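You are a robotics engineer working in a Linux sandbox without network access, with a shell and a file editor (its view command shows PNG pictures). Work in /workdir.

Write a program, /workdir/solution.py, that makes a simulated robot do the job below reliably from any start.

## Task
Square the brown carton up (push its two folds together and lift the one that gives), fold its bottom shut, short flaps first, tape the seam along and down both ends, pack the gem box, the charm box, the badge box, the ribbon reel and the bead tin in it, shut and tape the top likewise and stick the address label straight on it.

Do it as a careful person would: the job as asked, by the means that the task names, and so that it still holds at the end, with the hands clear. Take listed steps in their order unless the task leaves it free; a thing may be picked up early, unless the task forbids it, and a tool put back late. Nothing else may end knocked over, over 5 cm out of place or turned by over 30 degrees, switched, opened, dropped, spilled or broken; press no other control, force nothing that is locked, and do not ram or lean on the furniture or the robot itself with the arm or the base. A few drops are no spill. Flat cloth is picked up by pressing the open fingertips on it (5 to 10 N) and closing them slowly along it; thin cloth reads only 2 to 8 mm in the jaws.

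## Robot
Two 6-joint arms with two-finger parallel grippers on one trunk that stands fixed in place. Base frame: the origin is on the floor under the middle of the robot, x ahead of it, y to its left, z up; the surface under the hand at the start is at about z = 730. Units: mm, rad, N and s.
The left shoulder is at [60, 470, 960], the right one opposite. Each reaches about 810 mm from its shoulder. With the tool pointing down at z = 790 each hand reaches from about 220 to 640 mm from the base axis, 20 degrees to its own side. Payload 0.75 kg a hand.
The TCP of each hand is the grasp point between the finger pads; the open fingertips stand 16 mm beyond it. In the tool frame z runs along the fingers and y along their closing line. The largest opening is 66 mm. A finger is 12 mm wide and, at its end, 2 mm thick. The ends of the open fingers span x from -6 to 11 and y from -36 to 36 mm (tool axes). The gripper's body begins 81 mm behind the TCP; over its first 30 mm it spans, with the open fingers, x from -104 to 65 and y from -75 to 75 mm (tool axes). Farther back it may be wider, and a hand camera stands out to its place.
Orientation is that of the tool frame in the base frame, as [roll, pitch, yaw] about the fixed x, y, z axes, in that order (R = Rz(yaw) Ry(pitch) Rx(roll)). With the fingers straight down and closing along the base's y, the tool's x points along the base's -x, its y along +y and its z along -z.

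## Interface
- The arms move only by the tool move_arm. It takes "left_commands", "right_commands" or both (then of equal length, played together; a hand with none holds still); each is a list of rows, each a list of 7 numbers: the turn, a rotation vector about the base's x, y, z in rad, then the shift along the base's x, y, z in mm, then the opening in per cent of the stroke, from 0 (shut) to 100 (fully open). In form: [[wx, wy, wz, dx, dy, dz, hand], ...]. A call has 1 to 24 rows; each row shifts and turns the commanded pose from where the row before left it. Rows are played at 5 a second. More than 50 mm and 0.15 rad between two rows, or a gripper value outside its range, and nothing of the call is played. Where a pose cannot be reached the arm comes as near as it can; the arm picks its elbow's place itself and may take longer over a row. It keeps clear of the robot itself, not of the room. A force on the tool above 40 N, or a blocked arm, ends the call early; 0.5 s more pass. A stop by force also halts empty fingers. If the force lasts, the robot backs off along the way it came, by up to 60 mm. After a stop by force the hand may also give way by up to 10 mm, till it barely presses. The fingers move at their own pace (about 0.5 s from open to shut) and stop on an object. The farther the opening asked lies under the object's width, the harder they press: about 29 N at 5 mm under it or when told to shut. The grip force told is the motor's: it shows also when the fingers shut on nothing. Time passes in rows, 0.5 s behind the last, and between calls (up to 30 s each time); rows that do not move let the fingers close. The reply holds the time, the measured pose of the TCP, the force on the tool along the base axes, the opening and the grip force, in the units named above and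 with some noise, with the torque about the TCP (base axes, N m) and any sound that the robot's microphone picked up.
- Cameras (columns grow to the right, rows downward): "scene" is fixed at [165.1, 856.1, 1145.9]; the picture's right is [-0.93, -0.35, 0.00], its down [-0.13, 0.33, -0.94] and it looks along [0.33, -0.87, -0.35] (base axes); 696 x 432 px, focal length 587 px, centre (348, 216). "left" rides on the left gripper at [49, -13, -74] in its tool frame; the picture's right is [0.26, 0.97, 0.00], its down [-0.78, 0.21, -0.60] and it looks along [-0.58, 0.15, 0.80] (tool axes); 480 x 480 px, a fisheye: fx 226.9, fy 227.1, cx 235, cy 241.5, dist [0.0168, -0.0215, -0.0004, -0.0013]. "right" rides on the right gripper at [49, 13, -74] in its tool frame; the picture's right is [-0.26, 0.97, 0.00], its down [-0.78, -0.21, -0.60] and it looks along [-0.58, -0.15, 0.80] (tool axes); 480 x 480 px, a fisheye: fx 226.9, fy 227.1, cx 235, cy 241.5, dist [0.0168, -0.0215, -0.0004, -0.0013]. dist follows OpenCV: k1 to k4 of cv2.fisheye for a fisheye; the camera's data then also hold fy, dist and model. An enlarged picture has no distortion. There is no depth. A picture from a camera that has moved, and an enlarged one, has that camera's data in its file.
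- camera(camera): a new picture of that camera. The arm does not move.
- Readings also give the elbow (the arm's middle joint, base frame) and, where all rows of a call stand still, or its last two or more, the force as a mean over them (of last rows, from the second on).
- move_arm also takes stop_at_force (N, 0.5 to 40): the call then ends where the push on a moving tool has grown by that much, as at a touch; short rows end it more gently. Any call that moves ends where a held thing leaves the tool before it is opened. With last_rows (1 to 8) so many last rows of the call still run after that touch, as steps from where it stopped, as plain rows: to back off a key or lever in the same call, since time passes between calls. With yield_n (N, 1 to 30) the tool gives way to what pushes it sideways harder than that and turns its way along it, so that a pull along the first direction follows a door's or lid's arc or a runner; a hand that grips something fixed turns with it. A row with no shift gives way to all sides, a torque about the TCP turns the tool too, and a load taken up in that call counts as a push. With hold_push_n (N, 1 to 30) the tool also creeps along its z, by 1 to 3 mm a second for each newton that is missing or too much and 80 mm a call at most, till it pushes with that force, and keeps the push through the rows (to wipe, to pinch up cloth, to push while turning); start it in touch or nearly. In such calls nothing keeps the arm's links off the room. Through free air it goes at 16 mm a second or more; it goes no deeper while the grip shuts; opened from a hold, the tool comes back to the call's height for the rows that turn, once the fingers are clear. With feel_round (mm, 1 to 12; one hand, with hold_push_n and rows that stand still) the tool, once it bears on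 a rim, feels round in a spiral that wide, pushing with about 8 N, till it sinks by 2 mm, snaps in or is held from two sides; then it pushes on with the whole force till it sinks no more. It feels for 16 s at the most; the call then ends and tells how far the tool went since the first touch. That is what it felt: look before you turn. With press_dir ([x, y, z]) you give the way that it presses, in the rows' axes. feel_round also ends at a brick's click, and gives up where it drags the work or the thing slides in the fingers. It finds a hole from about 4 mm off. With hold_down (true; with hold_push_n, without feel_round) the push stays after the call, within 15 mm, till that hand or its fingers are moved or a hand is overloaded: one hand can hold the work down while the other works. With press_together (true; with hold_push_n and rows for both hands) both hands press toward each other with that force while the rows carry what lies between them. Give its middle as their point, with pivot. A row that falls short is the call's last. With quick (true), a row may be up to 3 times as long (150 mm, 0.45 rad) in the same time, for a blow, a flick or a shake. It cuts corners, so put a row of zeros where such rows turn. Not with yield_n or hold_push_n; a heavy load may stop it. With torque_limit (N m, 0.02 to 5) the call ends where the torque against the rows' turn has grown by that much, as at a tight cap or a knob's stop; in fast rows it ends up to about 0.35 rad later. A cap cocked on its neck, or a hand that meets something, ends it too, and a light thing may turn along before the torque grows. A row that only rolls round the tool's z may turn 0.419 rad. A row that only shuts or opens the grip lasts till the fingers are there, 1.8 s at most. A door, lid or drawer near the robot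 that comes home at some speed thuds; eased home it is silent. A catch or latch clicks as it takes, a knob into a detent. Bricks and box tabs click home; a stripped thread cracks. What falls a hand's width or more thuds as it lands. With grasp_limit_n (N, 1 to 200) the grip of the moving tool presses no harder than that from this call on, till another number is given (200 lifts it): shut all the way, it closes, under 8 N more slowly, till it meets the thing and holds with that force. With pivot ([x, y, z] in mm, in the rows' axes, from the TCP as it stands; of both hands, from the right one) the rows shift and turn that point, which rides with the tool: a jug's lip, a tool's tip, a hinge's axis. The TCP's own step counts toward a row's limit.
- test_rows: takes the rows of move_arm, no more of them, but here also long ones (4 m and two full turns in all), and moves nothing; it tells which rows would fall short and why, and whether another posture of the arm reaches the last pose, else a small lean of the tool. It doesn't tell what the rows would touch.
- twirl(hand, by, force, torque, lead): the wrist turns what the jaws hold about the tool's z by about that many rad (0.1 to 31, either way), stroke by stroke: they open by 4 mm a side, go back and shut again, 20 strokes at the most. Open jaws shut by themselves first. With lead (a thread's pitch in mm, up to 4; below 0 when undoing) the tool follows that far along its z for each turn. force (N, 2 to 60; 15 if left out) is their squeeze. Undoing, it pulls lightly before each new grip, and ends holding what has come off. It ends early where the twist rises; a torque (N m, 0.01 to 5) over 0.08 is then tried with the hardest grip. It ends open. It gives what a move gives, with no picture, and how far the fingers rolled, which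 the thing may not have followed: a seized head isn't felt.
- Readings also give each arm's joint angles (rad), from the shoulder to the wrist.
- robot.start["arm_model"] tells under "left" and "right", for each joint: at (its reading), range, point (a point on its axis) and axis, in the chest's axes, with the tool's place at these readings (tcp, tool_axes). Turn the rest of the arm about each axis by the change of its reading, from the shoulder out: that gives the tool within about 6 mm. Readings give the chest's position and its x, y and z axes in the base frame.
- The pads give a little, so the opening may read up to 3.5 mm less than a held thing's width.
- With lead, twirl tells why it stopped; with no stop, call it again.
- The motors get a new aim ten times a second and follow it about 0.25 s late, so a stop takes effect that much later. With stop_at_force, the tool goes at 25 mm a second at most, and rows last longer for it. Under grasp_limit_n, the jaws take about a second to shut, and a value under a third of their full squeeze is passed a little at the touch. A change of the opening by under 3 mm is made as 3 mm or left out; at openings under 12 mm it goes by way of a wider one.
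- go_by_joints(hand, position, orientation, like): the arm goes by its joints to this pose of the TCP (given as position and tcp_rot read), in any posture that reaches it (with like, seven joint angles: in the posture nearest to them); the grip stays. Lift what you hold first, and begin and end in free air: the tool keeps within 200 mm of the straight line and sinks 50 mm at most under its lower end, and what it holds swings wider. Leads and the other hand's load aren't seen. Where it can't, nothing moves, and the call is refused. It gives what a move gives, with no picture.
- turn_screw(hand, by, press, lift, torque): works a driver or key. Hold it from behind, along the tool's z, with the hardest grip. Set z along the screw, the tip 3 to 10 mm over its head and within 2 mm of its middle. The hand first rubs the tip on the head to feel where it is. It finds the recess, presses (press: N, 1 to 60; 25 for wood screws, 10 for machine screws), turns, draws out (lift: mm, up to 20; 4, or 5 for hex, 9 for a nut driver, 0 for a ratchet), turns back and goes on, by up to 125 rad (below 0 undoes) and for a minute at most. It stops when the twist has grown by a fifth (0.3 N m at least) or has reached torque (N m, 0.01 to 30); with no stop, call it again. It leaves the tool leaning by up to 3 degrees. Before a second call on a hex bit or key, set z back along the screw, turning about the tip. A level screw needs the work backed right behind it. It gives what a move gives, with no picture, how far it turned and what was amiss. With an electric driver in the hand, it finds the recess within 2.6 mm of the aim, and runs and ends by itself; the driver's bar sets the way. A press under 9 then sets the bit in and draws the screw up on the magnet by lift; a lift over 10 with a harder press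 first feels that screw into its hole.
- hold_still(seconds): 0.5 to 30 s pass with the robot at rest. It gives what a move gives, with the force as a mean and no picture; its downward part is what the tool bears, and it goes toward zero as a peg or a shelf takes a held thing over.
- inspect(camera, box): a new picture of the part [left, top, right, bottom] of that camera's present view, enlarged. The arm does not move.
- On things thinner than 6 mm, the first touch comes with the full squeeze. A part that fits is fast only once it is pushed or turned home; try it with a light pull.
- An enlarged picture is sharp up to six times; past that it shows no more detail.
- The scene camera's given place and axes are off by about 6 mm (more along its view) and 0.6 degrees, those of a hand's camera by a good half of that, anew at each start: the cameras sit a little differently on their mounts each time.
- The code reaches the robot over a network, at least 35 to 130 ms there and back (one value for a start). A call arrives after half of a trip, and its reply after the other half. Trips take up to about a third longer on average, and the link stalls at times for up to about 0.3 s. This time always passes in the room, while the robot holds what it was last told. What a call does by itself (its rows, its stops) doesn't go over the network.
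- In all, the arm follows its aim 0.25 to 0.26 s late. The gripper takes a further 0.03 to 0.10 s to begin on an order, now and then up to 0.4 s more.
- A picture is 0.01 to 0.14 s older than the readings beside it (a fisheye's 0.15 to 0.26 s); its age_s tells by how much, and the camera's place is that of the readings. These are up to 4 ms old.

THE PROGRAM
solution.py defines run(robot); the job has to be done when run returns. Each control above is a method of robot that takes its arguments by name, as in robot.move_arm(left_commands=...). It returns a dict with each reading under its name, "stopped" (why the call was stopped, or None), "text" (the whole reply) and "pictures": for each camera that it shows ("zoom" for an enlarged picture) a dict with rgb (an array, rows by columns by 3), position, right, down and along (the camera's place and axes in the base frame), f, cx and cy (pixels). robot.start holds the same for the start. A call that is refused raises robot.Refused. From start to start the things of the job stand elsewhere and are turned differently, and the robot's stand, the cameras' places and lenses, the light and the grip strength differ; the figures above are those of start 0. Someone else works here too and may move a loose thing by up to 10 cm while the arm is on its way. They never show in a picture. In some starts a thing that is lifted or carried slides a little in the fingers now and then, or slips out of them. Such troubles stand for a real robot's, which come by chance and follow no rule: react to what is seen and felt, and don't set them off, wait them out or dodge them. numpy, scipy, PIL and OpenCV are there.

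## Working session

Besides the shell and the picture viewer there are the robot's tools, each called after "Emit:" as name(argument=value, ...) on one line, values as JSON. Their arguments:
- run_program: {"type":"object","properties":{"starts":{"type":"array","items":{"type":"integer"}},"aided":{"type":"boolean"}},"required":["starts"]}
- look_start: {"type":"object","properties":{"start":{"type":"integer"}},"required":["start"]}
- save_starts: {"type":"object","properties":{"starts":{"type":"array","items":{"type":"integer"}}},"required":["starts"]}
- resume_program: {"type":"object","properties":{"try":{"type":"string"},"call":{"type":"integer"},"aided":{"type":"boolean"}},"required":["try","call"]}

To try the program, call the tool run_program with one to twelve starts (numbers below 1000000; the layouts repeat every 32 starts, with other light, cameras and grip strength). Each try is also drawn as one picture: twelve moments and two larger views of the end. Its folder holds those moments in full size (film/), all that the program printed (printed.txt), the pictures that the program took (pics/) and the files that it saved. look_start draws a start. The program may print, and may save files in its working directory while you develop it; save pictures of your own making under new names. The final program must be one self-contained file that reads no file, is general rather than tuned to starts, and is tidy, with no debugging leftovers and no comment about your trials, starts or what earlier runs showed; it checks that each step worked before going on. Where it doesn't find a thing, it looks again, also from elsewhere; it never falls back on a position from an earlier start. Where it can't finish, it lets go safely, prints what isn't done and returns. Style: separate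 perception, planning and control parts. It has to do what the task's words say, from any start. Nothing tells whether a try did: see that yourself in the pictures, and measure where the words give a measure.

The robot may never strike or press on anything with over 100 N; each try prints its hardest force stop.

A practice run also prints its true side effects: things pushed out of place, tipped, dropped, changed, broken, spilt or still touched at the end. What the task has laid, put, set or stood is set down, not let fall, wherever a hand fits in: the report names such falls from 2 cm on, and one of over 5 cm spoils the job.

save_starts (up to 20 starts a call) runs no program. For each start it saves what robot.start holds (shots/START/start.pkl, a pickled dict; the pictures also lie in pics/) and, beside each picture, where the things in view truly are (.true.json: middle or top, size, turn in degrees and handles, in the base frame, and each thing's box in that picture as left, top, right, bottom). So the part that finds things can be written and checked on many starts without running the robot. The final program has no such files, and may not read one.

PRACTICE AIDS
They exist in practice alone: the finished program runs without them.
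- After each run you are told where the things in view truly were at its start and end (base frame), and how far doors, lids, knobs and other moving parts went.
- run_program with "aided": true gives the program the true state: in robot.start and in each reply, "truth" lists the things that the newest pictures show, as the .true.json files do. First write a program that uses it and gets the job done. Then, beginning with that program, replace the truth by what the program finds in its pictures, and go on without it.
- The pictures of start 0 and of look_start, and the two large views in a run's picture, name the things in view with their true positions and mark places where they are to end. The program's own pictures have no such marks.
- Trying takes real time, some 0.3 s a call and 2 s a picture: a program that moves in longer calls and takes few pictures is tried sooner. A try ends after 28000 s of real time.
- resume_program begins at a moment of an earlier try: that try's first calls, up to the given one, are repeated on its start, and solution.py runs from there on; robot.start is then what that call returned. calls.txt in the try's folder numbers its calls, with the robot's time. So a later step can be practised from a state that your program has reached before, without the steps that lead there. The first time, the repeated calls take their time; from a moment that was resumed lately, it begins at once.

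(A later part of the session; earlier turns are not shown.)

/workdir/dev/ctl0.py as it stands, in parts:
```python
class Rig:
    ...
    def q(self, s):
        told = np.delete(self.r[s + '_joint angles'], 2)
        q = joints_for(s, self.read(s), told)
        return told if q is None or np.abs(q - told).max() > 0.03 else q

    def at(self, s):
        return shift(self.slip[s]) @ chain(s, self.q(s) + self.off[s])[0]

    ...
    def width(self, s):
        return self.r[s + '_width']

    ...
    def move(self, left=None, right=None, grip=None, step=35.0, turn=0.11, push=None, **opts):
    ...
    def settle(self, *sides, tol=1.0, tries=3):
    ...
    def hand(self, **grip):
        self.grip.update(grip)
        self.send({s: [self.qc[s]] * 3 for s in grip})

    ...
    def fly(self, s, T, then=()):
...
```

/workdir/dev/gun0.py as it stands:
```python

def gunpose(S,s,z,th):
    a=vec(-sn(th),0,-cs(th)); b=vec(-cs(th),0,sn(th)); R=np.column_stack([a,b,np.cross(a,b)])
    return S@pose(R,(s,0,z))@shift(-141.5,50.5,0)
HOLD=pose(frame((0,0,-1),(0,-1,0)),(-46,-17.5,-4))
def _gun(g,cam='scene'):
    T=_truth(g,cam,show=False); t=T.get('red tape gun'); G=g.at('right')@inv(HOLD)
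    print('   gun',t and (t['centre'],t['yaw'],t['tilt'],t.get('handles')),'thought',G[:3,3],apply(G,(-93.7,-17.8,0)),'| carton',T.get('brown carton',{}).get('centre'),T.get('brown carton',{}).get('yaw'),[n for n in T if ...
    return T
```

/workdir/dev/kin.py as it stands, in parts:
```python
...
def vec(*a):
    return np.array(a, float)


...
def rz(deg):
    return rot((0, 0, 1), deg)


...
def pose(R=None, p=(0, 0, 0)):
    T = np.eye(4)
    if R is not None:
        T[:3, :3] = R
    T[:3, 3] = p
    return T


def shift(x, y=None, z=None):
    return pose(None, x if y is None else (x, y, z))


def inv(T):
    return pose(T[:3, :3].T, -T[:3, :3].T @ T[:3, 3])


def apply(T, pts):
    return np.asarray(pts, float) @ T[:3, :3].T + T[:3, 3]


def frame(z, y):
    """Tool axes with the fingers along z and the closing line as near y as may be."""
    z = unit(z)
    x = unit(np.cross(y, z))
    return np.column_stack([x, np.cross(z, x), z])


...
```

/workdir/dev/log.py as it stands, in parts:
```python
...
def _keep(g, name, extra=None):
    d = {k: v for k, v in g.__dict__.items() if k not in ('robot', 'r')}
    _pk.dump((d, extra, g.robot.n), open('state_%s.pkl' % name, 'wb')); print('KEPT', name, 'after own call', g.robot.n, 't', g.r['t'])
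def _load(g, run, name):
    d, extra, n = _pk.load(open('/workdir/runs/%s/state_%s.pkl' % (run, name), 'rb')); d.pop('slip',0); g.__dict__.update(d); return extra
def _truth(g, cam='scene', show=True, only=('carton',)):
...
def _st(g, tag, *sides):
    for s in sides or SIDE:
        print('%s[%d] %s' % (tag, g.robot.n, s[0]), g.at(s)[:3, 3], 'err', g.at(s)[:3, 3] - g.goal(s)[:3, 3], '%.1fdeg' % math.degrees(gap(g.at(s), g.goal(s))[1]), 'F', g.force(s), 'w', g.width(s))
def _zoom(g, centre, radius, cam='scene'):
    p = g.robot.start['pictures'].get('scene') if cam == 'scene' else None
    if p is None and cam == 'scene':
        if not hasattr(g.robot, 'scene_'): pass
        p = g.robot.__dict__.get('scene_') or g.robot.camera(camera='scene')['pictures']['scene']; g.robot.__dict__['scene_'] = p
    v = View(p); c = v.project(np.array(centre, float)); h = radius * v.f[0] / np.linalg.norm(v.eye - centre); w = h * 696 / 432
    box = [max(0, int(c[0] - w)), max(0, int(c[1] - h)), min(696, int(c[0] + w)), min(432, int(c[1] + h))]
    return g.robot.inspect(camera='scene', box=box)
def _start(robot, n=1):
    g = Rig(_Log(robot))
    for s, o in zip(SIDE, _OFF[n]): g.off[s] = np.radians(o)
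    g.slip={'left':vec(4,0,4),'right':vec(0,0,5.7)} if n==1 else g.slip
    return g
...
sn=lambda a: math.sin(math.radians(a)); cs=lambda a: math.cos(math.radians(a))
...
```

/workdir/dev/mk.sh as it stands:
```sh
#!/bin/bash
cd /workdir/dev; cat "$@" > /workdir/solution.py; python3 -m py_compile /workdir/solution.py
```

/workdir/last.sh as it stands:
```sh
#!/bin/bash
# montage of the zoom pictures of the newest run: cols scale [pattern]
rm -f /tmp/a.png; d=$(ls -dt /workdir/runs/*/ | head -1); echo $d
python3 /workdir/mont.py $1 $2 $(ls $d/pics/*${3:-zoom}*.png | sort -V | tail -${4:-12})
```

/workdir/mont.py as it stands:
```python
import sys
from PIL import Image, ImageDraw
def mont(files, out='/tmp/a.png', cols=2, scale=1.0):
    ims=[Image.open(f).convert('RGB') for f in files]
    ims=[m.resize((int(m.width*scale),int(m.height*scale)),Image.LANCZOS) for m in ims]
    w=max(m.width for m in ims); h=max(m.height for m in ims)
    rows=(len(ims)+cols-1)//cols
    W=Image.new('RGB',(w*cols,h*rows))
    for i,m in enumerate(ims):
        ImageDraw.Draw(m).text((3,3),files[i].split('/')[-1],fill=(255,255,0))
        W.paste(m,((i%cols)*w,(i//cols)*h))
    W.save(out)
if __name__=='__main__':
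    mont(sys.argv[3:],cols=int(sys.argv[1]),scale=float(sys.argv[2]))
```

View /tmp/a.png

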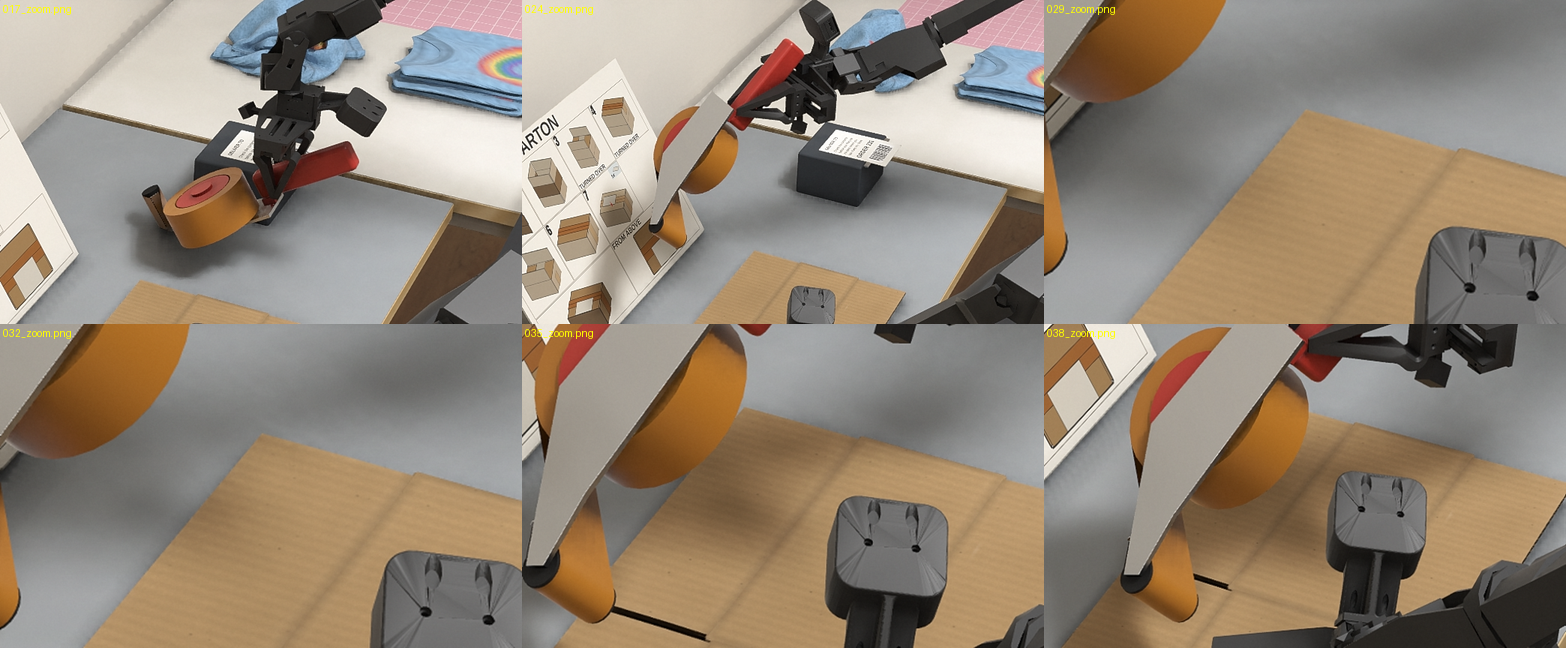

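```bash
cd /workdir/dev; cat > e12.py <<'E'
def run(robot):
    g=_start(robot)
    G=pose(rz(2),(499,-281,759)); first=True
    for a0,c0,ga in ((-40,3,0),(-40,10,0),(-40,-9,0),(-33,0,20),(-33,-8,20),(-30,-2,35)):
        H=pose(frame((sn(ga),0,-cs(ga)),(0,-1,0)),(a0,-15,c0))
        if first: g.fly('right',shift(0,0,100)@G@H,then=[G@H]); first=False
        g.move(right=[shift(0,0,40)@G@H,G@H],grip={'right':70}); g.settle('right')
        g.hand(right=0); w=g.width('right'); f=g.r['right_finger_force']
        g.move(right=shift(0,0,70)@G@H,step=15,push={'right':(0,0,5)}); t1=_truth(g,show=False).get('red tape gun',{}).get('tilt')
        g.robot.hold_still(seconds=4); t=_truth(g,show=False).get('red tape gun',{}); print(a0,c0,ga,'w',w,f,'tilt',t1,t.get('tilt'),t.get('centre')); _st(g,'   up','right')
        _zoom(g,(450,-300,830),90)
        g.move(right=G@H,step=15); g.hand(right=70); g.move(right=shift(0,0,50)@G@H)
        t=_truth(g,show=False).get('red tape gun')
        if t: G=pose(rz(t['yaw']),t['centre']); print('   back',t['centre'],t['yaw'],t['tilt'])
E
./mk.sh kin.py cam.py ctl0.py log.py gun0.py e12.py
```

```text
(no output)
```

Emit:
run_program(starts=[1], aided=true)

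```text
start 1: the program ran to its end; ended at 91 s after 75 calls; force stops 1, the hardest at 40 N; side effects: none; picture: runs/034_start1/film.png
truly, at the start (base frame, mm): brown carton middle [460.0, 80.0, 732.0], turned -90.0 degrees; gem box middle [380.0, 421.0, 744.0], turned -55.0 degrees; brown carton inside top [420.0, 80.0, 808.0], turned -90.0 degrees; charm box middle [486.0, 463.0, 745.0], turned 130.0 degrees; badge box middle [359.0, 238.0, 742.0], turned -20.0 degrees; ribbon reel middle [455.0, 284.0, 744.0], turned 162.0 degrees; bead tin middle [622.0, 427.0, 743.0], turned 68.0 degrees; address label middle [515.0, -440.0, 805.0], turned -90.0 degrees; brown carton back bottom flap middle [376.0, -70.0, 741.0], turned to 0.0 degrees (shut 90.0, open 0.0); brown carton back wall middle [460.0, -70.0, 741.0], turned to 178.0 degrees (shut 90.0, open 0.0); brown carton front bottom flap middle [376.0, 80.0, 732.0], turned to 0.0 degrees (shut 90.0, open 0.0); brown carton left bottom flap middle [380.0, 115.0, 738.0], turned to 0.0 degrees (shut 90.0, open 0.0); brown carton left wall middle [460.0, 115.0, 738.0], turned to 2.0 degrees (shut 90.0, open 0.0); brown carton back top flap middle [544.0, -70.0, 741.0], turned to 0.0 degrees (shut 90.0, open 0.0); brown carton front top flap middle [544.0, 80.0, 732.0], turned to 0.0 degrees (shut 90.0, open 0.0); brown carton left top flap middle [540.0, 115.0, 738.0], turned to 0.0 degrees (shut 90.0, open 0.0)
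truly, at the end (base frame, mm): brown carton middle [460.0, 80.0, 732.0], turned -90.0 degrees; gem box middle [380.0, 421.0, 744.0], turned -55.0 degrees; brown carton inside top [420.0, 80.0, 808.0], turned -90.0 degrees; charm box middle [486.0, 463.0, 745.0], turned 130.0 degrees; badge box middle [359.0, 238.0, 742.0], turned -20.0 degrees; ribbon reel middle [455.0, 284.0, 744.0], turned 162.0 degrees; bead tin middle [622.0, 427.0, 743.0], turned 68.0 degrees; address label middle [515.0, -440.0, 805.0], turned -90.0 degrees; red tape gun middle [520.0, -319.0, 759.0], turned 32.0 degrees; label feeder middle [541.0, -440.0, 767.0], turned -90.0 degrees; brown carton right wall middle [460.0, -105.0, 734.0], turned to 2.0 degrees (shut 90.0, open 0.0); brown carton right top flap middle [540.0, -105.0, 734.0], turned to -0.0 degrees (shut 90.0, open 0.0); brown carton right bottom flap middle [380.0, -105.0, 734.0], turned to -0.0 degrees (shut 90.0, open 0.0); brown carton back wall middle [460.0, -70.0, 741.0], turned to 178.0 degrees (shut 90.0, open 0.0); brown carton back top flap middle [544.0, -70.0, 741.0], turned to 0.0 degrees (shut 90.0, open 0.0); brown carton back bottom flap middle [376.0, -70.0, 741.0], turned to 0.0 degrees (shut 90.0, open 0.0)
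truly, parts that move: brown carton back bottom flap turns from 90 (shut) to 0 (open) degrees: 0 at the start, 0 to 0 on the way, 0 at the end; brown carton back wall turns from 90 (shut) to 0 (open) degrees: 178 at the start, 178 to 178 on the way, 178 at the end; brown carton front bottom flap turns from 90 (shut) to 0 (open) degrees: 0 at the start, 0 to 0 on the way, 0 at the end; brown carton left bottom flap turns from 90 (shut) to 0 (open) degrees: 0 at the start, 0 to 0 on the way, 0 at the end; brown carton left wall turns from 90 (shut) to 0 (open) degrees: 2 at the start, 2 to 2 on the way, 2 at the end; brown carton back top flap turns from 90 (shut) to 0 (open) degrees: 0 at the start, 0 to 0 on the way, 0 at the end; brown carton front top flap turns from 90 (shut) to 0 (open) degrees: 0 at the start, 0 to 0 on the way, 0 at the end; brown carton left top flap turns from 90 (shut) to 0 (open) degrees: 0 at the start, 0 to 0 on the way, 0 at the end
0deg F [-3.8 -2.  -1.2] w 0.0
LIMIT right [ 0.4  0.4  2.1 -0.   0.3 -3. ] [ 0.3  0.4  2.1  0.   0.3 -3.2]
LIMIT right [ 0.3  0.4  2.1  0.   0.3 -3.2] [ 0.3  0.5  2.   0.1  0.3 -3.3]
LIMIT right [ 0.3  0.5  2.   0.1  0.3 -3.3] [ 0.3  0.5  2.   0.2  0.2 -3.5]
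LIMIT right [ 0.3  0.5  2.   0.2  0.2 -3.5] [ 0.3  0.5  2.   0.4  0.2 -3.7]
STOP None ['right hand out of reach, approached as far as the arm can: row 2 (row 2: joint 6 at its end (1 is at the shoulder); short by 15.0 mm and 0.052 rad)']
LIMIT right [ 0.3  0.4  2.  -0.1  0.3 -3.1] [ 0.3  0.4  2.   0.1  0.3 -3.3]
LIMIT right [ 0.3  0.4  2.   0.1  0.3 -3.3] [ 0.3  0.4  2.   0.3  0.4 -3.6]
STOP None ['right hand out of reach, approached as far as the arm can: row 1 (row 1: joint 6 at its end (1 is at the shoulder); short by 11.0 mm and 0.052 rad)']
   back [506.0, -319.0, 759.0] 33.0 0
LIMIT right [ 0.3  0.4  2.  -0.1  0.3 -3.1] [ 0.3  0.4  2.1  0.2  0.2 -3.4]
LIMIT right [ 0.3  0.4  2.1  0.2  0.2 -3.4] [ 0.2  0.4  2.1  1.   0.1 -4.3]
LIMIT right [ 0.2  0.4  2.1  1.   0.1 -4.3] [ 0.2  0.4  2.2  1.7  0.2 -5.1]
LIMIT right [ 0.2  0.4  2.2  1.7  0.2 -5.1] [ 0.2  0.5  2.2  1.9  0.2 -5.3]
LIMIT right [ 0.2  0.5  2.2  1.9  0.2 -5.3] [ 0.2  0.5  2.1  2.1  0.2 -5.5]
STOP None ['right hand out of reach, approached as far as the arm can: row 2 (row 2: joint 6 at its end (1 is at the shoulder); short by 14.0 mm and 0.105 rad)']
LIMIT right [ 0.3  0.4  2.1 -0.2  0.2 -3.1] [ 0.3  0.4  2.1  0.3  0.1 -3.6]
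LIMIT right [ 0.3  0.4  2.1  0.3  0.1 -3.6] [ 0.2  0.3  2.1  0.9  0.1 -4.3]
LIMIT right [ 0.2  0.3  2.1  0.9  0.1 -4.3] [ 0.2  0.3  2.2  1.3  0.2 -4.7]
STOP None ['right hand out of reach, approached as far as the arm can: row 2 (row 2: joint 6 at its end (1 is at the shoulder); short by 12.0 mm and 0.052 rad)']
-30 -2 35 w 0.0 17.9 tilt 0 0 [520.0, -319.0, 759.0]
   up[70] r [ 494.  -337.3  808.6] err [0. 0. 0.] 0.0deg F [ 9.5  2.7 -4.7] w 0.0
LIMIT right [ 0.3  0.4  2.1 -0.3  0.1 -3.1] [ 0.3  0.4  2.1  0.7  0.  -4.1]
LIMIT right [ 0.3  0.4  2.1  0.7  0.  -4.1] [ 0.2  0.4  2.1  1.8  0.1 -5.2]
LIMIT right [ 0.2  0.4  2.1  1.8  0.1 -5.2] [ 0.2  0.5  2.1  2.   0.1 -5.5]
LIMIT right [ 0.2  0.5  2.1  2.   0.1 -5.5] [ 0.2  0.5  2.1  2.1  0.2 -5.5]
STOP None ["right hand out of reach, approached as far as the arm can: row 1 (row 1: the arm can't take that pose from this posture; short by 16.0 mm and 0.035 rad)"]
LIMIT right [ 0.3  0.4  2.1 -0.4  0.1 -3. ] [ 0.2  0.4  2.1 -1.9 -0.1 -1.5]
   back [520.0, -319.0, 759.0] 32.0 0
```

```bash
cd /workdir; ./last.sh 3 0.75
```

```text
/workdir/runs/034_start1/
```

View /tmp/a.png

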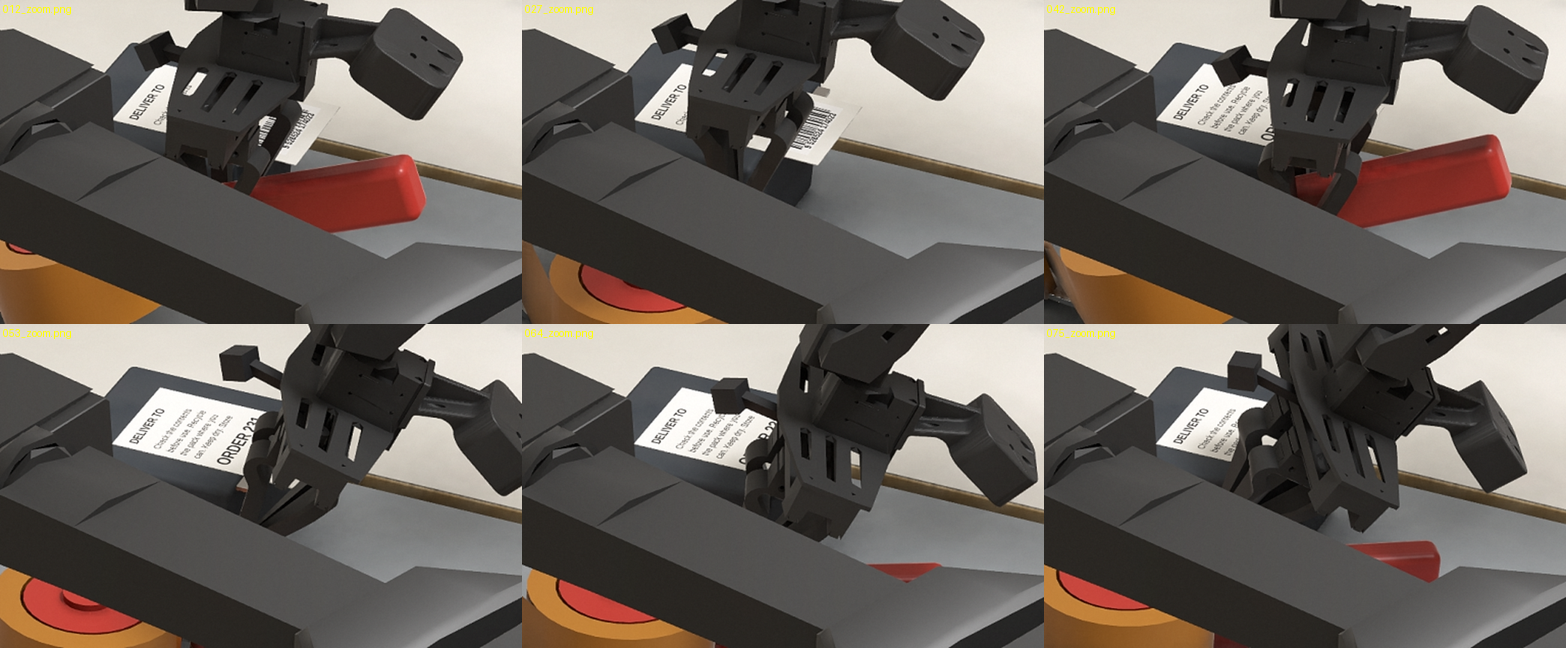

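```bash
cd /workdir; grep -v LIMIT runs/034_start1/printed.txt | cut -c1-200 | head -24
```

```text
-40 3 0 w 22.3 25.6 tilt 23 23 [497.0, -272.0, 814.0]
   up[9] r [ 458.3 -297.2  828.4] err [-1.2  0.2 -3.6] 0.7deg F [  1.1  -0.4 -10.3] w 21.8
   back [497.0, -271.0, 759.0] 3.0 0
-40 10 0 w 22.3 24.7 tilt 2 0 [478.0, -294.0, 759.0]
   up[23] r [ 459.  -288.8  841.6] err [ 1.2 -0.7  2.6] 0.5deg F [ 0.1  0.1 -5.5] w 16.2
STOP stopped in row 1 (right hand): the held thing left the tool; the commanded pose is now the measured one []
   back [478.0, -294.0, 759.0] 11.0 0
-40 -9 0 w 22.3 25.0 tilt 9 22 [480.0, -287.0, 813.0]
   up[37] r [ 441.  -317.2  817.6] err [-0.6 -0.8 -2.4] 0.4deg F [  0.5   0.1 -10.4] w 21.9
   back [474.0, -288.0, 759.0] 12.0 0
STOP stopped in row 6 (right hand): the force on the tool passed its limit at 40 N (the readings are from after the stop); the commanded pose is now the measured one []
-33 0 20 w 0.0 18.2 tilt 0 0 [499.0, -290.0, 759.0]
   up[48] r [ 444.9 -307.8  829.6] err [0.1 1.7 0.6] 0.4deg F [-1.   1.3 -6.4] w 0.0
   back [502.0, -310.0, 759.0] 29.0 0
STOP None ['right hand out of reach, approached as far as the arm can: row 2 (row 2: joint 6 at its end (1 is at the shoulder); short by 14.0 mm and 0.07 rad)']
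STOP None ['right hand out of reach, approached as far as the arm can: row 1 (row 1: joint 6 at its end (1 is at the shoulder); short by 12.0 mm and 0.052 rad)']
-33 -8 20 w 0.0 19.7 tilt 0 0 [502.0, -310.0, 759.0]
   up[59] r [ 461.8 -323.   801.1] err [0. 0. 0.] 0.0deg F [-3.8 -2.  -1.2] w 0.0
STOP None ['right hand out of reach, approached as far as the arm can: row 2 (row 2: joint 6 at its end (1 is at the shoulder); short by 15.0 mm and 0.052 rad)']
STOP None ['right hand out of reach, approached as far as the arm can: row 1 (row 1: joint 6 at its end (1 is at the shoulder); short by 11.0 mm and 0.052 rad)']
   back [506.0, -319.0, 759.0] 33.0 0
STOP None ['right hand out of reach, approached as far as the arm can: row 2 (row 2: joint 6 at its end (1 is at the shoulder); short by 14.0 mm and 0.105 rad)']
STOP None ['right hand out of reach, approached as far as the arm can: row 2 (row 2: joint 6 at its end (1 is at the shoulder); short by 12.0 mm and 0.052 rad)']
-30 -2 35 w 0.0 17.9 tilt 0 0 [520.0, -319.0, 759.0]
```

```bash
cd /workdir/dev; cat > e12.py <<'E'
def run(robot):
    g=_start(robot)
    g.fly('left',pose(frame((0.3,-0.2,-0.6),(1,0.3,0)),(300,450,880)))
    G=pose(rz(2),(499,-281,759))
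    for a0,ga in ((-40,10),(-46,25),(-54,40)):
        R=frame((sn(ga),0,-cs(ga)),(0,-1,0))
        H=pose(R,vec(a0,-15,0)+R[:,2]*(24/cs(ga)-7*sn(ga)/cs(ga)-16))
        g.fly('right',shift(-20,0,100)@G@H,then=[G@H,shift(0,0,150)@G@H])
        g.move(right=[G@shift(-15,0,50)@H,G@shift(-15,0,4)@H,G@H],grip={'right':70},step=15); g.settle('right')
        _zoom(g,(450,-300,770),60)
        g.hand(right=0); w=g.width('right'); f=g.r['right_finger_force']
        g.move(right=shift(0,0,150)@G@H,step=15,push={'right':(0,0,5)}); t1=_truth(g,show=False).get('red tape gun',{}).get('tilt')
        g.robot.hold_still(seconds=5); t=_truth(g,show=False).get('red tape gun',{}); print(a0,ga,'w',w,f,'tilt',t1,t.get('tilt'),t.get('centre')); _st(g,'   up','right')
        _zoom(g,(480,-300,890),140)
        g.move(right=G@H,step=15); g.hand(right=70); g.move(right=shift(-20,0,100)@G@H)
        t=_truth(g,show=False).get('red tape gun')
        if t: G=pose(rz(t['yaw']),t['centre']); print('   back',t['centre'],t['yaw'],t['tilt'])
E
./mk.sh kin.py cam.py ctl0.py log.py gun0.py e12.py
```

```text
(no output)
```

Emit:
run_program(starts=[1], aided=true)

```text
start 1: the program ran to its end; ended at 77 s after 50 calls; force stops 0; side effects: none; picture: runs/035_start1/film.png
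truly, at the start (base frame, mm): brown carton middle [460.0, 80.0, 732.0], turned -90.0 degrees; gem box middle [380.0, 421.0, 744.0], turned -55.0 degrees; brown carton inside top [420.0, 80.0, 808.0], turned -90.0 degrees; charm box middle [486.0, 463.0, 745.0], turned 130.0 degrees; badge box middle [359.0, 238.0, 742.0], turned -20.0 degrees; ribbon reel middle [455.0, 284.0, 744.0], turned 162.0 degrees; bead tin middle [622.0, 427.0, 743.0], turned 68.0 degrees; address label middle [515.0, -440.0, 805.0], turned -90.0 degrees; brown carton back bottom flap middle [376.0, -70.0, 741.0], turned to 0.0 degrees (shut 90.0, open 0.0); brown carton back wall middle [460.0, -70.0, 741.0], turned to 178.0 degrees (shut 90.0, open 0.0); brown carton front bottom flap middle [376.0, 80.0, 732.0], turned to 0.0 degrees (shut 90.0, open 0.0); brown carton left bottom flap middle [380.0, 115.0, 738.0], turned to 0.0 degrees (shut 90.0, open 0.0); brown carton left wall middle [460.0, 115.0, 738.0], turned to 2.0 degrees (shut 90.0, open 0.0); brown carton back top flap middle [544.0, -70.0, 741.0], turned to 0.0 degrees (shut 90.0, open 0.0); brown carton front top flap middle [544.0, 80.0, 732.0], turned to 0.0 degrees (shut 90.0, open 0.0); brown carton left top flap middle [540.0, 115.0, 738.0], turned to 0.0 degrees (shut 90.0, open 0.0)
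truly, at the end (base frame, mm): brown carton middle [460.0, 80.0, 732.0], turned -90.0 degrees; gem box middle [380.0, 421.0, 744.0], turned -55.0 degrees; brown carton inside top [420.0, 80.0, 808.0], turned -90.0 degrees; charm box middle [486.0, 463.0, 745.0], turned 130.0 degrees; badge box middle [359.0, 238.0, 742.0], turned -20.0 degrees; ribbon reel middle [455.0, 284.0, 744.0], turned 162.0 degrees; bead tin middle [622.0, 427.0, 743.0], turned 68.0 degrees; address label middle [515.0, -440.0, 805.0], turned -90.0 degrees; red tape gun middle [505.0, -254.0, 759.0], turned 5.0 degrees; brown carton right bottom flap middle [380.0, -105.0, 734.0], turned to -0.0 degrees (shut 90.0, open 0.0); label feeder middle [541.0, -440.0, 767.0], turned -90.0 degrees; brown carton back wall middle [460.0, -70.0, 741.0], turned to 178.0 degrees (shut 90.0, open 0.0); brown carton back bottom flap middle [376.0, -70.0, 741.0], turned to 0.0 degrees (shut 90.0, open 0.0); brown carton back top flap middle [544.0, -70.0, 741.0], turned to 0.0 degrees (shut 90.0, open 0.0); brown carton front bottom flap middle [376.0, 80.0, 732.0], turned to 0.0 degrees (shut 90.0, open 0.0); brown carton left bottom flap middle [380.0, 115.0, 738.0], turned to 0.0 degrees (shut 90.0, open 0.0)
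truly, parts that move: brown carton back bottom flap turns from 90 (shut) to 0 (open) degrees: 0 at the start, 0 to 0 on the way, 0 at the end; brown carton back wall turns from 90 (shut) to 0 (open) degrees: 178 at the start, 178 to 178 on the way, 178 at the end; brown carton front bottom flap turns from 90 (shut) to 0 (open) degrees: 0 at the start, 0 to 0 on the way, 0 at the end; brown carton left bottom flap turns from 90 (shut) to 0 (open) degrees: 0 at the start, 0 to 0 on the way, 0 at the end; brown carton left wall turns from 90 (shut) to 0 (open) degrees: 2 at the start, 2 to 2 on the way, 2 at the end; brown carton back top flap turns from 90 (shut) to 0 (open) degrees: 0 at the start, 0 to 0 on the way, 0 at the end; brown carton front top flap turns from 90 (shut) to 0 (open) degrees: 0 at the start, 0 to 0 on the way, 0 at the end; brown carton left top flap turns from 90 (shut) to 0 (open) degrees: 0 at the start, 0 to 0 on the way, 0 at the end
-40 10 w 21.9 25.3 tilt 38 37 [500.0, -275.0, 887.0]
   up[13] r [ 460.3 -300.2  901.1] err [-0.5 -2.8 -0.9] 0.6deg F [  1.    0.1 -10.6] w 21.9
   back [498.0, -274.0, 759.0] 3.0 0
-46 25 w 21.9 24.9 tilt 26 27 [499.0, -267.0, 891.0]
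   up[29] r [ 457.7 -293.8  905. ] err [ 1.8 -2.5  2.5] 0.6deg F [  1.    1.6 -10.8] w 21.8
   back [504.0, -263.0, 759.0] 4.0 0
-54 40 w 21.9 25.2 tilt 10 10 [506.0, -254.0, 904.0]
   up[45] r [ 457.7 -282.2  902.7] err [ 0.5 -0.9  1. ] 0.2deg F [  2.    0.4 -11.1] w 21.9
   back [505.0, -254.0, 759.0] 5.0 0
```

```bash
cd /workdir; ./last.sh 2 0.75
```

```text
/workdir/runs/035_start1/
```

View /tmp/a.png

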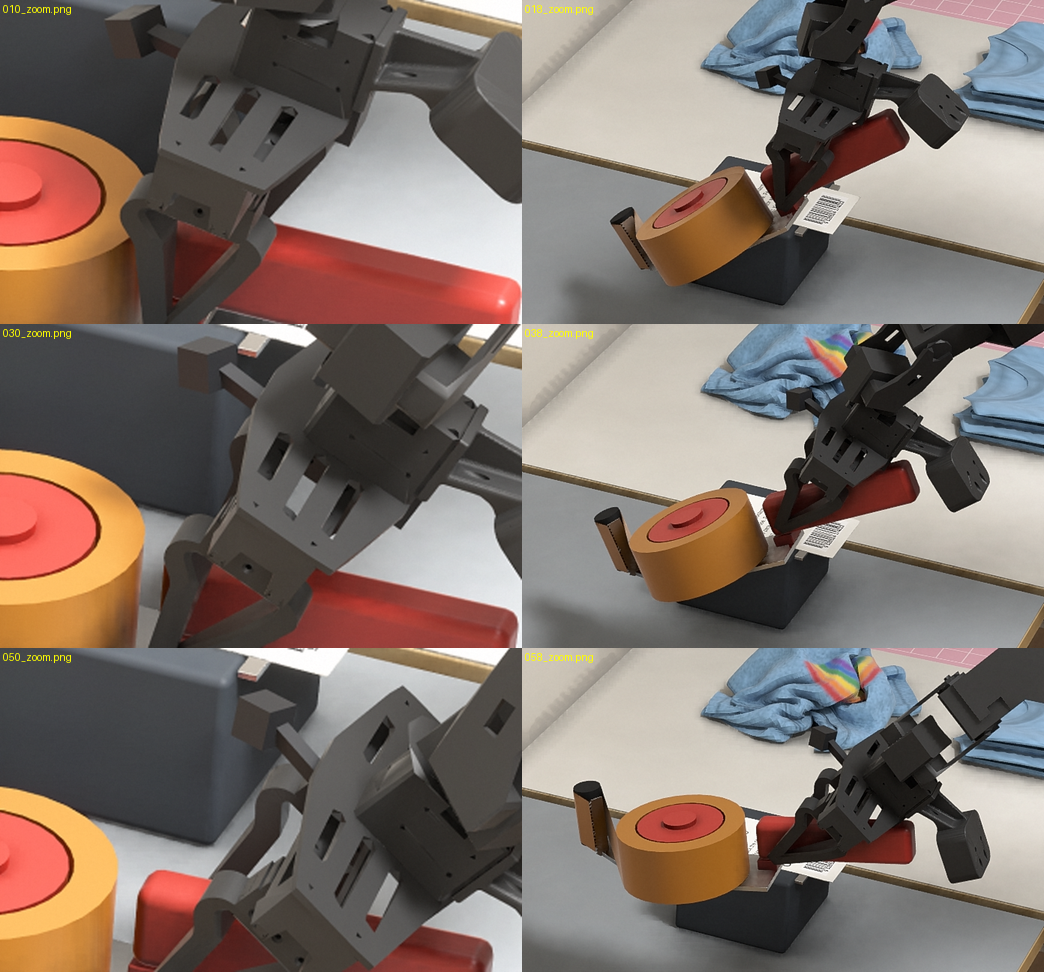

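```bash
cd /workdir/dev
cat > gun0.py <<'E'

def gunpose(S,s,z,th):
    a=vec(-sn(th),0,-cs(th)); b=vec(-cs(th),0,sn(th)); R=np.column_stack([a,b,np.cross(a,b)])
    return S@pose(R,(s,0,z))@shift(-141.5,50.5,0)
TAKE=pose(frame((sn(40),0,-cs(40)),(0,-1,0)),(-48,-17.5,-7))
HOLD=pose(frame((sn(50),0,-cs(50)),(0,-1,0)),(-48,-17.5,-9))
def _gun(g,cam='scene'):
    T=_truth(g,cam,show=False); t=T.get('red tape gun'); G=g.at('right')@inv(HOLD)
    print('   gun',t and (np.array(t['centre'])-G[:3,3],np.array(t['handles'][0])-apply(G,(-93.7,-17.8,0)),t['tilt']),'| carton',T.get('brown carton',{}).get('centre'),T.get('brown carton',{}).get('yaw'),[n for n in T if 'tape' in n and 'gun' not in n])
    return T
def takegun(g,G):
    g.fly('right',shift(-20,0,100)@G@TAKE,then=[G@TAKE,shift(0,0,150)@G@TAKE])
    g.move(right=[G@shift(-15,0,50)@TAKE,G@shift(-15,0,4)@TAKE,G@TAKE],grip={'right':70},step=15); g.settle('right')
    g.hand(right=0)
    g.move(right=shift(0,0,200)@G@TAKE,step=15,push={'right':(0,0,5)})
E
cat > e11.py <<'E'
def run(robot):
    g=_start(robot)
    G=pose(rz(2),(499,-284,759))
    g.fly('left',pose(frame((0.3,-0.2,-0.6),(1,0.3,0)),(300,450,880)))
    takegun(g,G); _gun(g)
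    S=pose(rz(180-20),(460,-30,740))
    P=lambda s,z,th: gunpose(S,s,z,th)@HOLD
    g.fly('right',P(-80,100,0),then=[P(-80,12,0),P(80,12,0),P(80,12,-55)]); print(g.q('right')); _gun(g); _zoom(g,(500,-60,950),220)
    g.move(right=P(-80,25,0)); g.settle('right'); _st(g,'over','right'); _gun(g); _zoom(g,(535,-55,770),70)
    _keep(g,'gun')
    g.move(right=P(-80,8,0),step=6,push={'right':(0,0,-6)}); _st(g,'touch','right'); _gun(g); _zoom(g,(535,-55,770),70)
    g.move(right=P(-20,8,0),step=10,push={'right':(0,0,-6)}); _st(g,'run','right'); _gun(g); _zoom(g,(500,-40,770),90)
    g.move(right=P(40,8,0),step=10,push={'right':(0,0,-6)}); _st(g,'run','right'); _gun(g); _zoom(g,(480,-30,770),110)
    g.move(right=P(50,40,0),step=10); _st(g,'lift','right'); _gun(g); _zoom(g,(480,-30,770),110)
E
./mk.sh kin.py cam.py ctl0.py log.py gun0.py e11.py
```

```text
(no output)
```

Emit:
run_program(starts=[1], aided=true)

```text
start 1: the program ran to its end; ended at 43 s after 33 calls; force stops 0; side effects: oc gun is still touched; picture: runs/036_start1/film.png
truly, at the start (base frame, mm): brown carton middle [460.0, 80.0, 732.0], turned -90.0 degrees; gem box middle [380.0, 421.0, 744.0], turned -55.0 degrees; brown carton inside top [420.0, 80.0, 808.0], turned -90.0 degrees; charm box middle [486.0, 463.0, 745.0], turned 130.0 degrees; badge box middle [359.0, 238.0, 742.0], turned -20.0 degrees; ribbon reel middle [455.0, 284.0, 744.0], turned 162.0 degrees; bead tin middle [622.0, 427.0, 743.0], turned 68.0 degrees; address label middle [515.0, -440.0, 805.0], turned -90.0 degrees; brown carton back bottom flap middle [376.0, -70.0, 741.0], turned to 0.0 degrees (shut 90.0, open 0.0); brown carton back wall middle [460.0, -70.0, 741.0], turned to 178.0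 degrees (shut 90.0, open 0.0); brown carton front bottom flap middle [376.0, 80.0, 732.0], turned to 0.0 degrees (shut 90.0, open 0.0); brown carton left bottom flap middle [380.0, 115.0, 738.0], turned to 0.0 degrees (shut 90.0, open 0.0); brown carton left wall middle [460.0, 115.0, 738.0], turned to 2.0 degrees (shut 90.0, open 0.0); brown carton back top flap middle [544.0, -70.0, 741.0], turned to 0.0 degrees (shut 90.0, open 0.0); brown carton front top flap middle [544.0, 80.0, 732.0], turned to 0.0 degrees (shut 90.0, open 0.0); brown carton left top flap middle [540.0, 115.0, 738.0], turned to 0.0 degrees (shut 90.0, open 0.0)
truly, at the end (base frame, mm): brown carton middle [460.0, 80.0, 732.0], turned -90.0 degrees; gem box middle [380.0, 421.0, 744.0], turned -55.0 degrees; brown carton inside top [420.0, 80.0, 808.0], turned -90.0 degrees; charm box middle [486.0, 463.0, 745.0], turned 130.0 degrees; badge box middle [359.0, 238.0, 742.0], turned -20.0 degrees; ribbon reel middle [455.0, 284.0, 744.0], turned 162.0 degrees; bead tin middle [622.0, 427.0, 743.0], turned 68.0 degrees; address label middle [515.0, -440.0, 805.0], turned -90.0 degrees; red tape gun middle [459.0, -23.0, 926.0], turned 50.0 degrees; brown carton back wall middle [460.0, -70.0, 741.0], turned to 178.0 degrees (shut 90.0, open 0.0); brown carton back bottom flap middle [376.0, -70.0, 741.0], turned to 0.0 degrees (shut 90.0, open 0.0); brown carton back top flap middle [544.0, -70.0, 741.0], turned to 0.4 degrees (shut 90.0, open 0.0); brown carton front bottom flap middle [376.0, 80.0, 732.0], turned to 0.0 degrees (shut 90.0, open 0.0); brown carton left wall middle [460.0, 115.0, 738.0], turned to 2.0 degrees (shut 90.0, open 0.0); brown carton left bottom flap middle [380.0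, 115.0, 738.0], turned to 0.0 degrees (shut 90.0, open 0.0); brown carton front top flap middle [544.0, 80.0, 732.0], turned to 0.0 degrees (shut 90.0, open 0.0)
truly, parts that move: brown carton back bottom flap turns from 90 (shut) to 0 (open) degrees: 0 at the start, 0 to 0 on the way, 0 at the end; brown carton back wall turns from 90 (shut) to 0 (open) degrees: 178 at the start, 178 to 178 on the way, 178 at the end; brown carton front bottom flap turns from 90 (shut) to 0 (open) degrees: 0 at the start, 0 to 0 on the way, 0 at the end; brown carton left bottom flap turns from 90 (shut) to 0 (open) degrees: 0 at the start, 0 to 0 on the way, 0 at the end; brown carton left wall turns from 90 (shut) to 0 (open) degrees: 2 at the start, 2 to 2 on the way, 2 at the end; brown carton back top flap turns from 90 (shut) to 0 (open) degrees: 0 at the start, 0 to 0.5 on the way, 0.4 at the end; brown carton front top flap turns from 90 (shut) to 0 (open) degrees: 0 at the start, 0 to 0 on the way, 0 at the end; brown carton left top flap turns from 90 (shut) to 0 (open) degrees: 0 at the start, 0 to 0 on the way, 0 at the end
   gun (array([-5. ,  4. , -3.3]), array([-4.2,  3.2, -1.6]), 11) | carton [460.0, 80.0, 732.0] -90.0 []
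TIGHT right -9.0 [ 0.6  0.8  0.7  0.4  1.2 -0.7]
[ 0.5  0.7  0.7  0.5  1.2 -0.7]
   gun (array([-0.5,  9.6,  6. ]), array([-2.8,  6.7,  5.1]), 90) | carton [460.0, 80.0, 732.0] -90.0 []
over[19] r [570.7 -59.6 957.5] err [1.4 0.6 3. ] 0.6deg F [15.2  9.  -3.8] w 21.9
   gun (array([0.5, 9.9, 5.4]), array([-1.9,  7. ,  4.9]), 92) | carton [460.0, 80.0, 732.0] -90.0 []
KEPT gun after own call 21 t 35.9
touch[22] r [570.  -59.7 938.1] err [0.7 0.5 0.6] 0.2deg F [8.8 4.5 6.5] w 21.9
   gun (array([0.6, 9.1, 5.9]), array([-1.5,  8.1,  5.2]), 91) | carton [460.0, 80.0, 735.0] -90.0 []
run[25] r [514.  -41.2 939.6] err [ 1.1 -1.5  2.1] 0.2deg F [12.7  8.9 -0.8] w 21.9
   gun (array([-0.3,  8.7,  5.4]), array([-1.6,  6.5,  4.7]), 91) | carton [460.0, 80.0, 734.0] -90.0 []
run[28] r [458.3 -19.4 940.2] err [ 1.8 -0.3  2.7] 0.1deg F [11.   8.9 -1.3] w 21.9
   gun (array([-0.7,  7.8,  4.8]), array([-1.9,  6.8,  4.1]), 91) | carton [460.0, 80.0, 732.0] -90.0 []
lift[31] r [447.7 -16.8 969.6] err [ 0.6 -1.1  0.1] 0.4deg F [  1.9   0.3 -10.8] w 21.9
   gun (array([-1.8,  8.3,  4.5]), array([-2.5,  6.2,  3.7]), 91) | carton [460.0, 80.0, 732.0] -90.0 []
```

```bash
cd /workdir; ./last.sh 3 0.75
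```

```text
/workdir/runs/036_start1/
```

View /tmp/a.png

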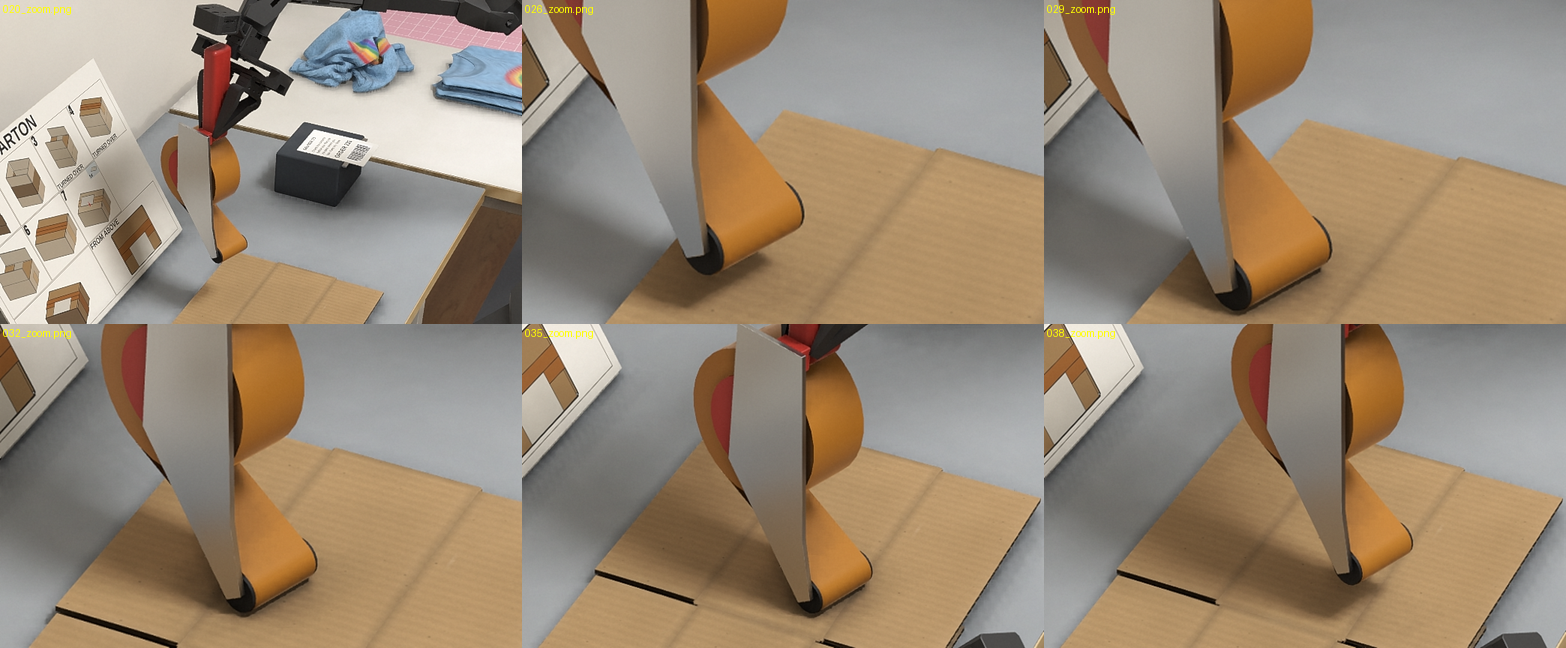

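```bash
cd /workdir/dev; cat > e13.py <<'E'
def run(robot):
    g=_start(robot); _load(g,'036_start1','gun')
    S=pose(rz(180-20),(450,-50,735))
    P=lambda s,z,th: gunpose(S,s,z,th)@HOLD
    def z(tag): _st(g,tag,'right'); _gun(g); _zoom(g,(470,-50,780),130); print([l for l in g.r['text'].split('\n') if not l.startswith(('left_','right_','t:','chest'))])
    g.move(right=P(-60,30,45)); g.move(right=P(-60,6,45),step=6,push={'right':(0,0,-15)}); g.robot.hold_still(seconds=1)
    g.move(right=P(20,6,45),step=6,push={'right':(0,0,-15)}); z('45')
    g.move(right=P(20,6,0),step=6,push={'right':(0,0,-15)}); g.move(right=P(-40,6,0),step=6,push={'right':(0,0,-15)}); z('back')
    g.move(right=P(30,8,-45),step=6,push={'right':(0,0,-8)}); z('-45')
    g.move(right=P(80,8,-30),step=6,push={'right':(0,0,-8)}); z('-30')
E
./mk.sh kin.py cam.py ctl0.py log.py gun0.py e13.py
```

```text
(no output)
```

Emit:
resume_program(try="036_start1", call=21, aided=true)

```text
start 1: the program crashed; ended at 55 s after 12 calls; force stops 0; side effects: oc gun is still touched; picture: runs/037_start1/film.png
truly, at the start (base frame, mm): brown carton middle [460.0, 80.0, 732.0], turned -90.0 degrees; gem box middle [380.0, 421.0, 744.0], turned -55.0 degrees; brown carton inside top [420.0, 80.0, 808.0], turned -90.0 degrees; charm box middle [486.0, 463.0, 745.0], turned 130.0 degrees; badge box middle [359.0, 238.0, 742.0], turned -20.0 degrees; ribbon reel middle [455.0, 284.0, 744.0], turned 162.0 degrees; bead tin middle [622.0, 427.0, 743.0], turned 68.0 degrees; address label middle [515.0, -440.0, 805.0], turned -90.0 degrees; brown carton back bottom flap middle [376.0, -70.0, 741.0], turned to 0.0 degrees (shut 90.0, open 0.0); brown carton back wall middle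 [460.0, -70.0, 741.0], turned to 178.0 degrees (shut 90.0, open 0.0); brown carton front bottom flap middle [376.0, 80.0, 732.0], turned to 0.0 degrees (shut 90.0, open 0.0); brown carton left bottom flap middle [380.0, 115.0, 738.0], turned to 0.0 degrees (shut 90.0, open 0.0); brown carton left wall middle [460.0, 115.0, 738.0], turned to 2.0 degrees (shut 90.0, open 0.0); brown carton back top flap middle [544.0, -70.0, 741.0], turned to 0.0 degrees (shut 90.0, open 0.0); brown carton front top flap middle [544.0, 80.0, 732.0], turned to 0.0 degrees (shut 90.0, open 0.0); brown carton left top flap middle [540.0, 115.0, 738.0], turned to 0.0 degrees (shut 90.0, open 0.0)
truly, at the end (base frame, mm): brown carton middle [460.0, 80.0, 735.0], turned -90.0 degrees; gem box middle [380.0, 421.0, 744.0], turned -55.0 degrees; brown carton inside top [420.0, 77.0, 812.0], turned -90.0 degrees; charm box middle [486.0, 463.0, 745.0], turned 130.0 degrees; badge box middle [359.0, 238.0, 742.0], turned -20.0 degrees; ribbon reel middle [455.0, 284.0, 744.0], turned 162.0 degrees; bead tin middle [622.0, 427.0, 743.0], turned 68.0 degrees; address label middle [515.0, -440.0, 805.0], turned -90.0 degrees; red tape gun middle [526.0, -69.0, 889.0], turned 154.0 degrees; brown carton back top flap middle [544.0, -70.0, 739.0], turned to 0.3 degrees (shut 90.0, open 0.0); brown carton back wall middle [460.0, -70.0, 739.0], turned to 178.0 degrees (shut 90.0, open 0.0); brown carton back bottom flap middle [376.0, -70.0, 739.0], turned to 0.0 degrees (shut 90.0, open 0.0); brown carton front top flap middle [544.0, 80.0, 735.0], turned to 0.0 degrees (shut 90.0, open 0.0); brown carton left top flap middle [540.0, 115.0, 743.0], turned to 0.0 degrees (shut 90.0, open 0.0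); brown carton left wall middle [460.0, 115.0, 743.0], turned to 2.0 degrees (shut 90.0, open 0.0); brown carton front bottom flap middle [376.0, 80.0, 736.0], turned to 0.1 degrees (shut 90.0, open 0.0)
truly, parts that move: brown carton back bottom flap turns from 90 (shut) to 0 (open) degrees: 0 at the start, 0 to 0 on the way, 0 at the end; brown carton back wall turns from 90 (shut) to 0 (open) degrees: 178 at the start, 178 to 178 on the way, 178 at the end; brown carton front bottom flap turns from 90 (shut) to 0 (open) degrees: 0 at the start, 0 to 0.1 on the way, 0.1 at the end; brown carton left bottom flap turns from 90 (shut) to 0 (open) degrees: 0 at the start, 0 to 0 on the way, 0 at the end; brown carton left wall turns from 90 (shut) to 0 (open) degrees: 2 at the start, 2 to 2 on the way, 2 at the end; brown carton back top flap turns from 90 (shut) to 0 (open) degrees: 0 at the start, 0 to 0.3 on the way, 0.3 at the end; brown carton front top flap turns from 90 (shut) to 0 (open) degrees: 0 at the start, 0 to 0.1 on the way, 0 at the end; brown carton left top flap turns from 90 (shut) to 0 (open) degrees: 0 at the start, 0 to 0 on the way, 0 at the end
45[4] r [330.8   0.1 898.9] err [ 0.5 -3.   0.5] 1.0deg F [ 0.5 -6.2  5. ] w 23.1
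   gun (array([-4.1,  8.2,  5.9]), array([-9.5,  7. , -2.3]), 91) | carton [460.0, 80.0, 733.0] -90.0 []
["right joints allow a turn about the tool's z of: [1.92, -4.014]"]
back[10] r [516.7 -63.7 931. ] err [-5.   2.8  0.5] 1.5deg F [-9.4 -4.3  9.2] w 23.0
   gun (array([-2.8,  9. ,  6.4]), array([4.6, 4.2, 7.3]), 91) | carton [460.0, 80.0, 735.0] -90.0 []
["right joints allow a turn about the tool's z of: [4.014, -2.094]"]
Traceback (most recent call last):
  File "solution.py", line 501, in run
    g.move(right=P(30,8,-45),step=6,push={'right':(0,0,-8)}); z('-45')
    ~~~~~~^^^^^^^^^^^^^^^^^^^^^^^^^^^^^^^^^^^^^^^^^^^^^^^^^^
  File "solution.py", line 324, in move
    if nq is None: raise RuntimeError('out of reach %s %s' % (s, T[:3, 3]))
                   ^^^^^^^^^^^^^^^^^^^^^^^^^^^^^^^^^^^^^^^^^^^^^^^^^^^^^^^^
RuntimeError: out of reach right [569.5 -83.9 858.5]
```

```bash
cd /workdir; ./last.sh 2 0.75
```

```text
/workdir/runs/037_start1/
```

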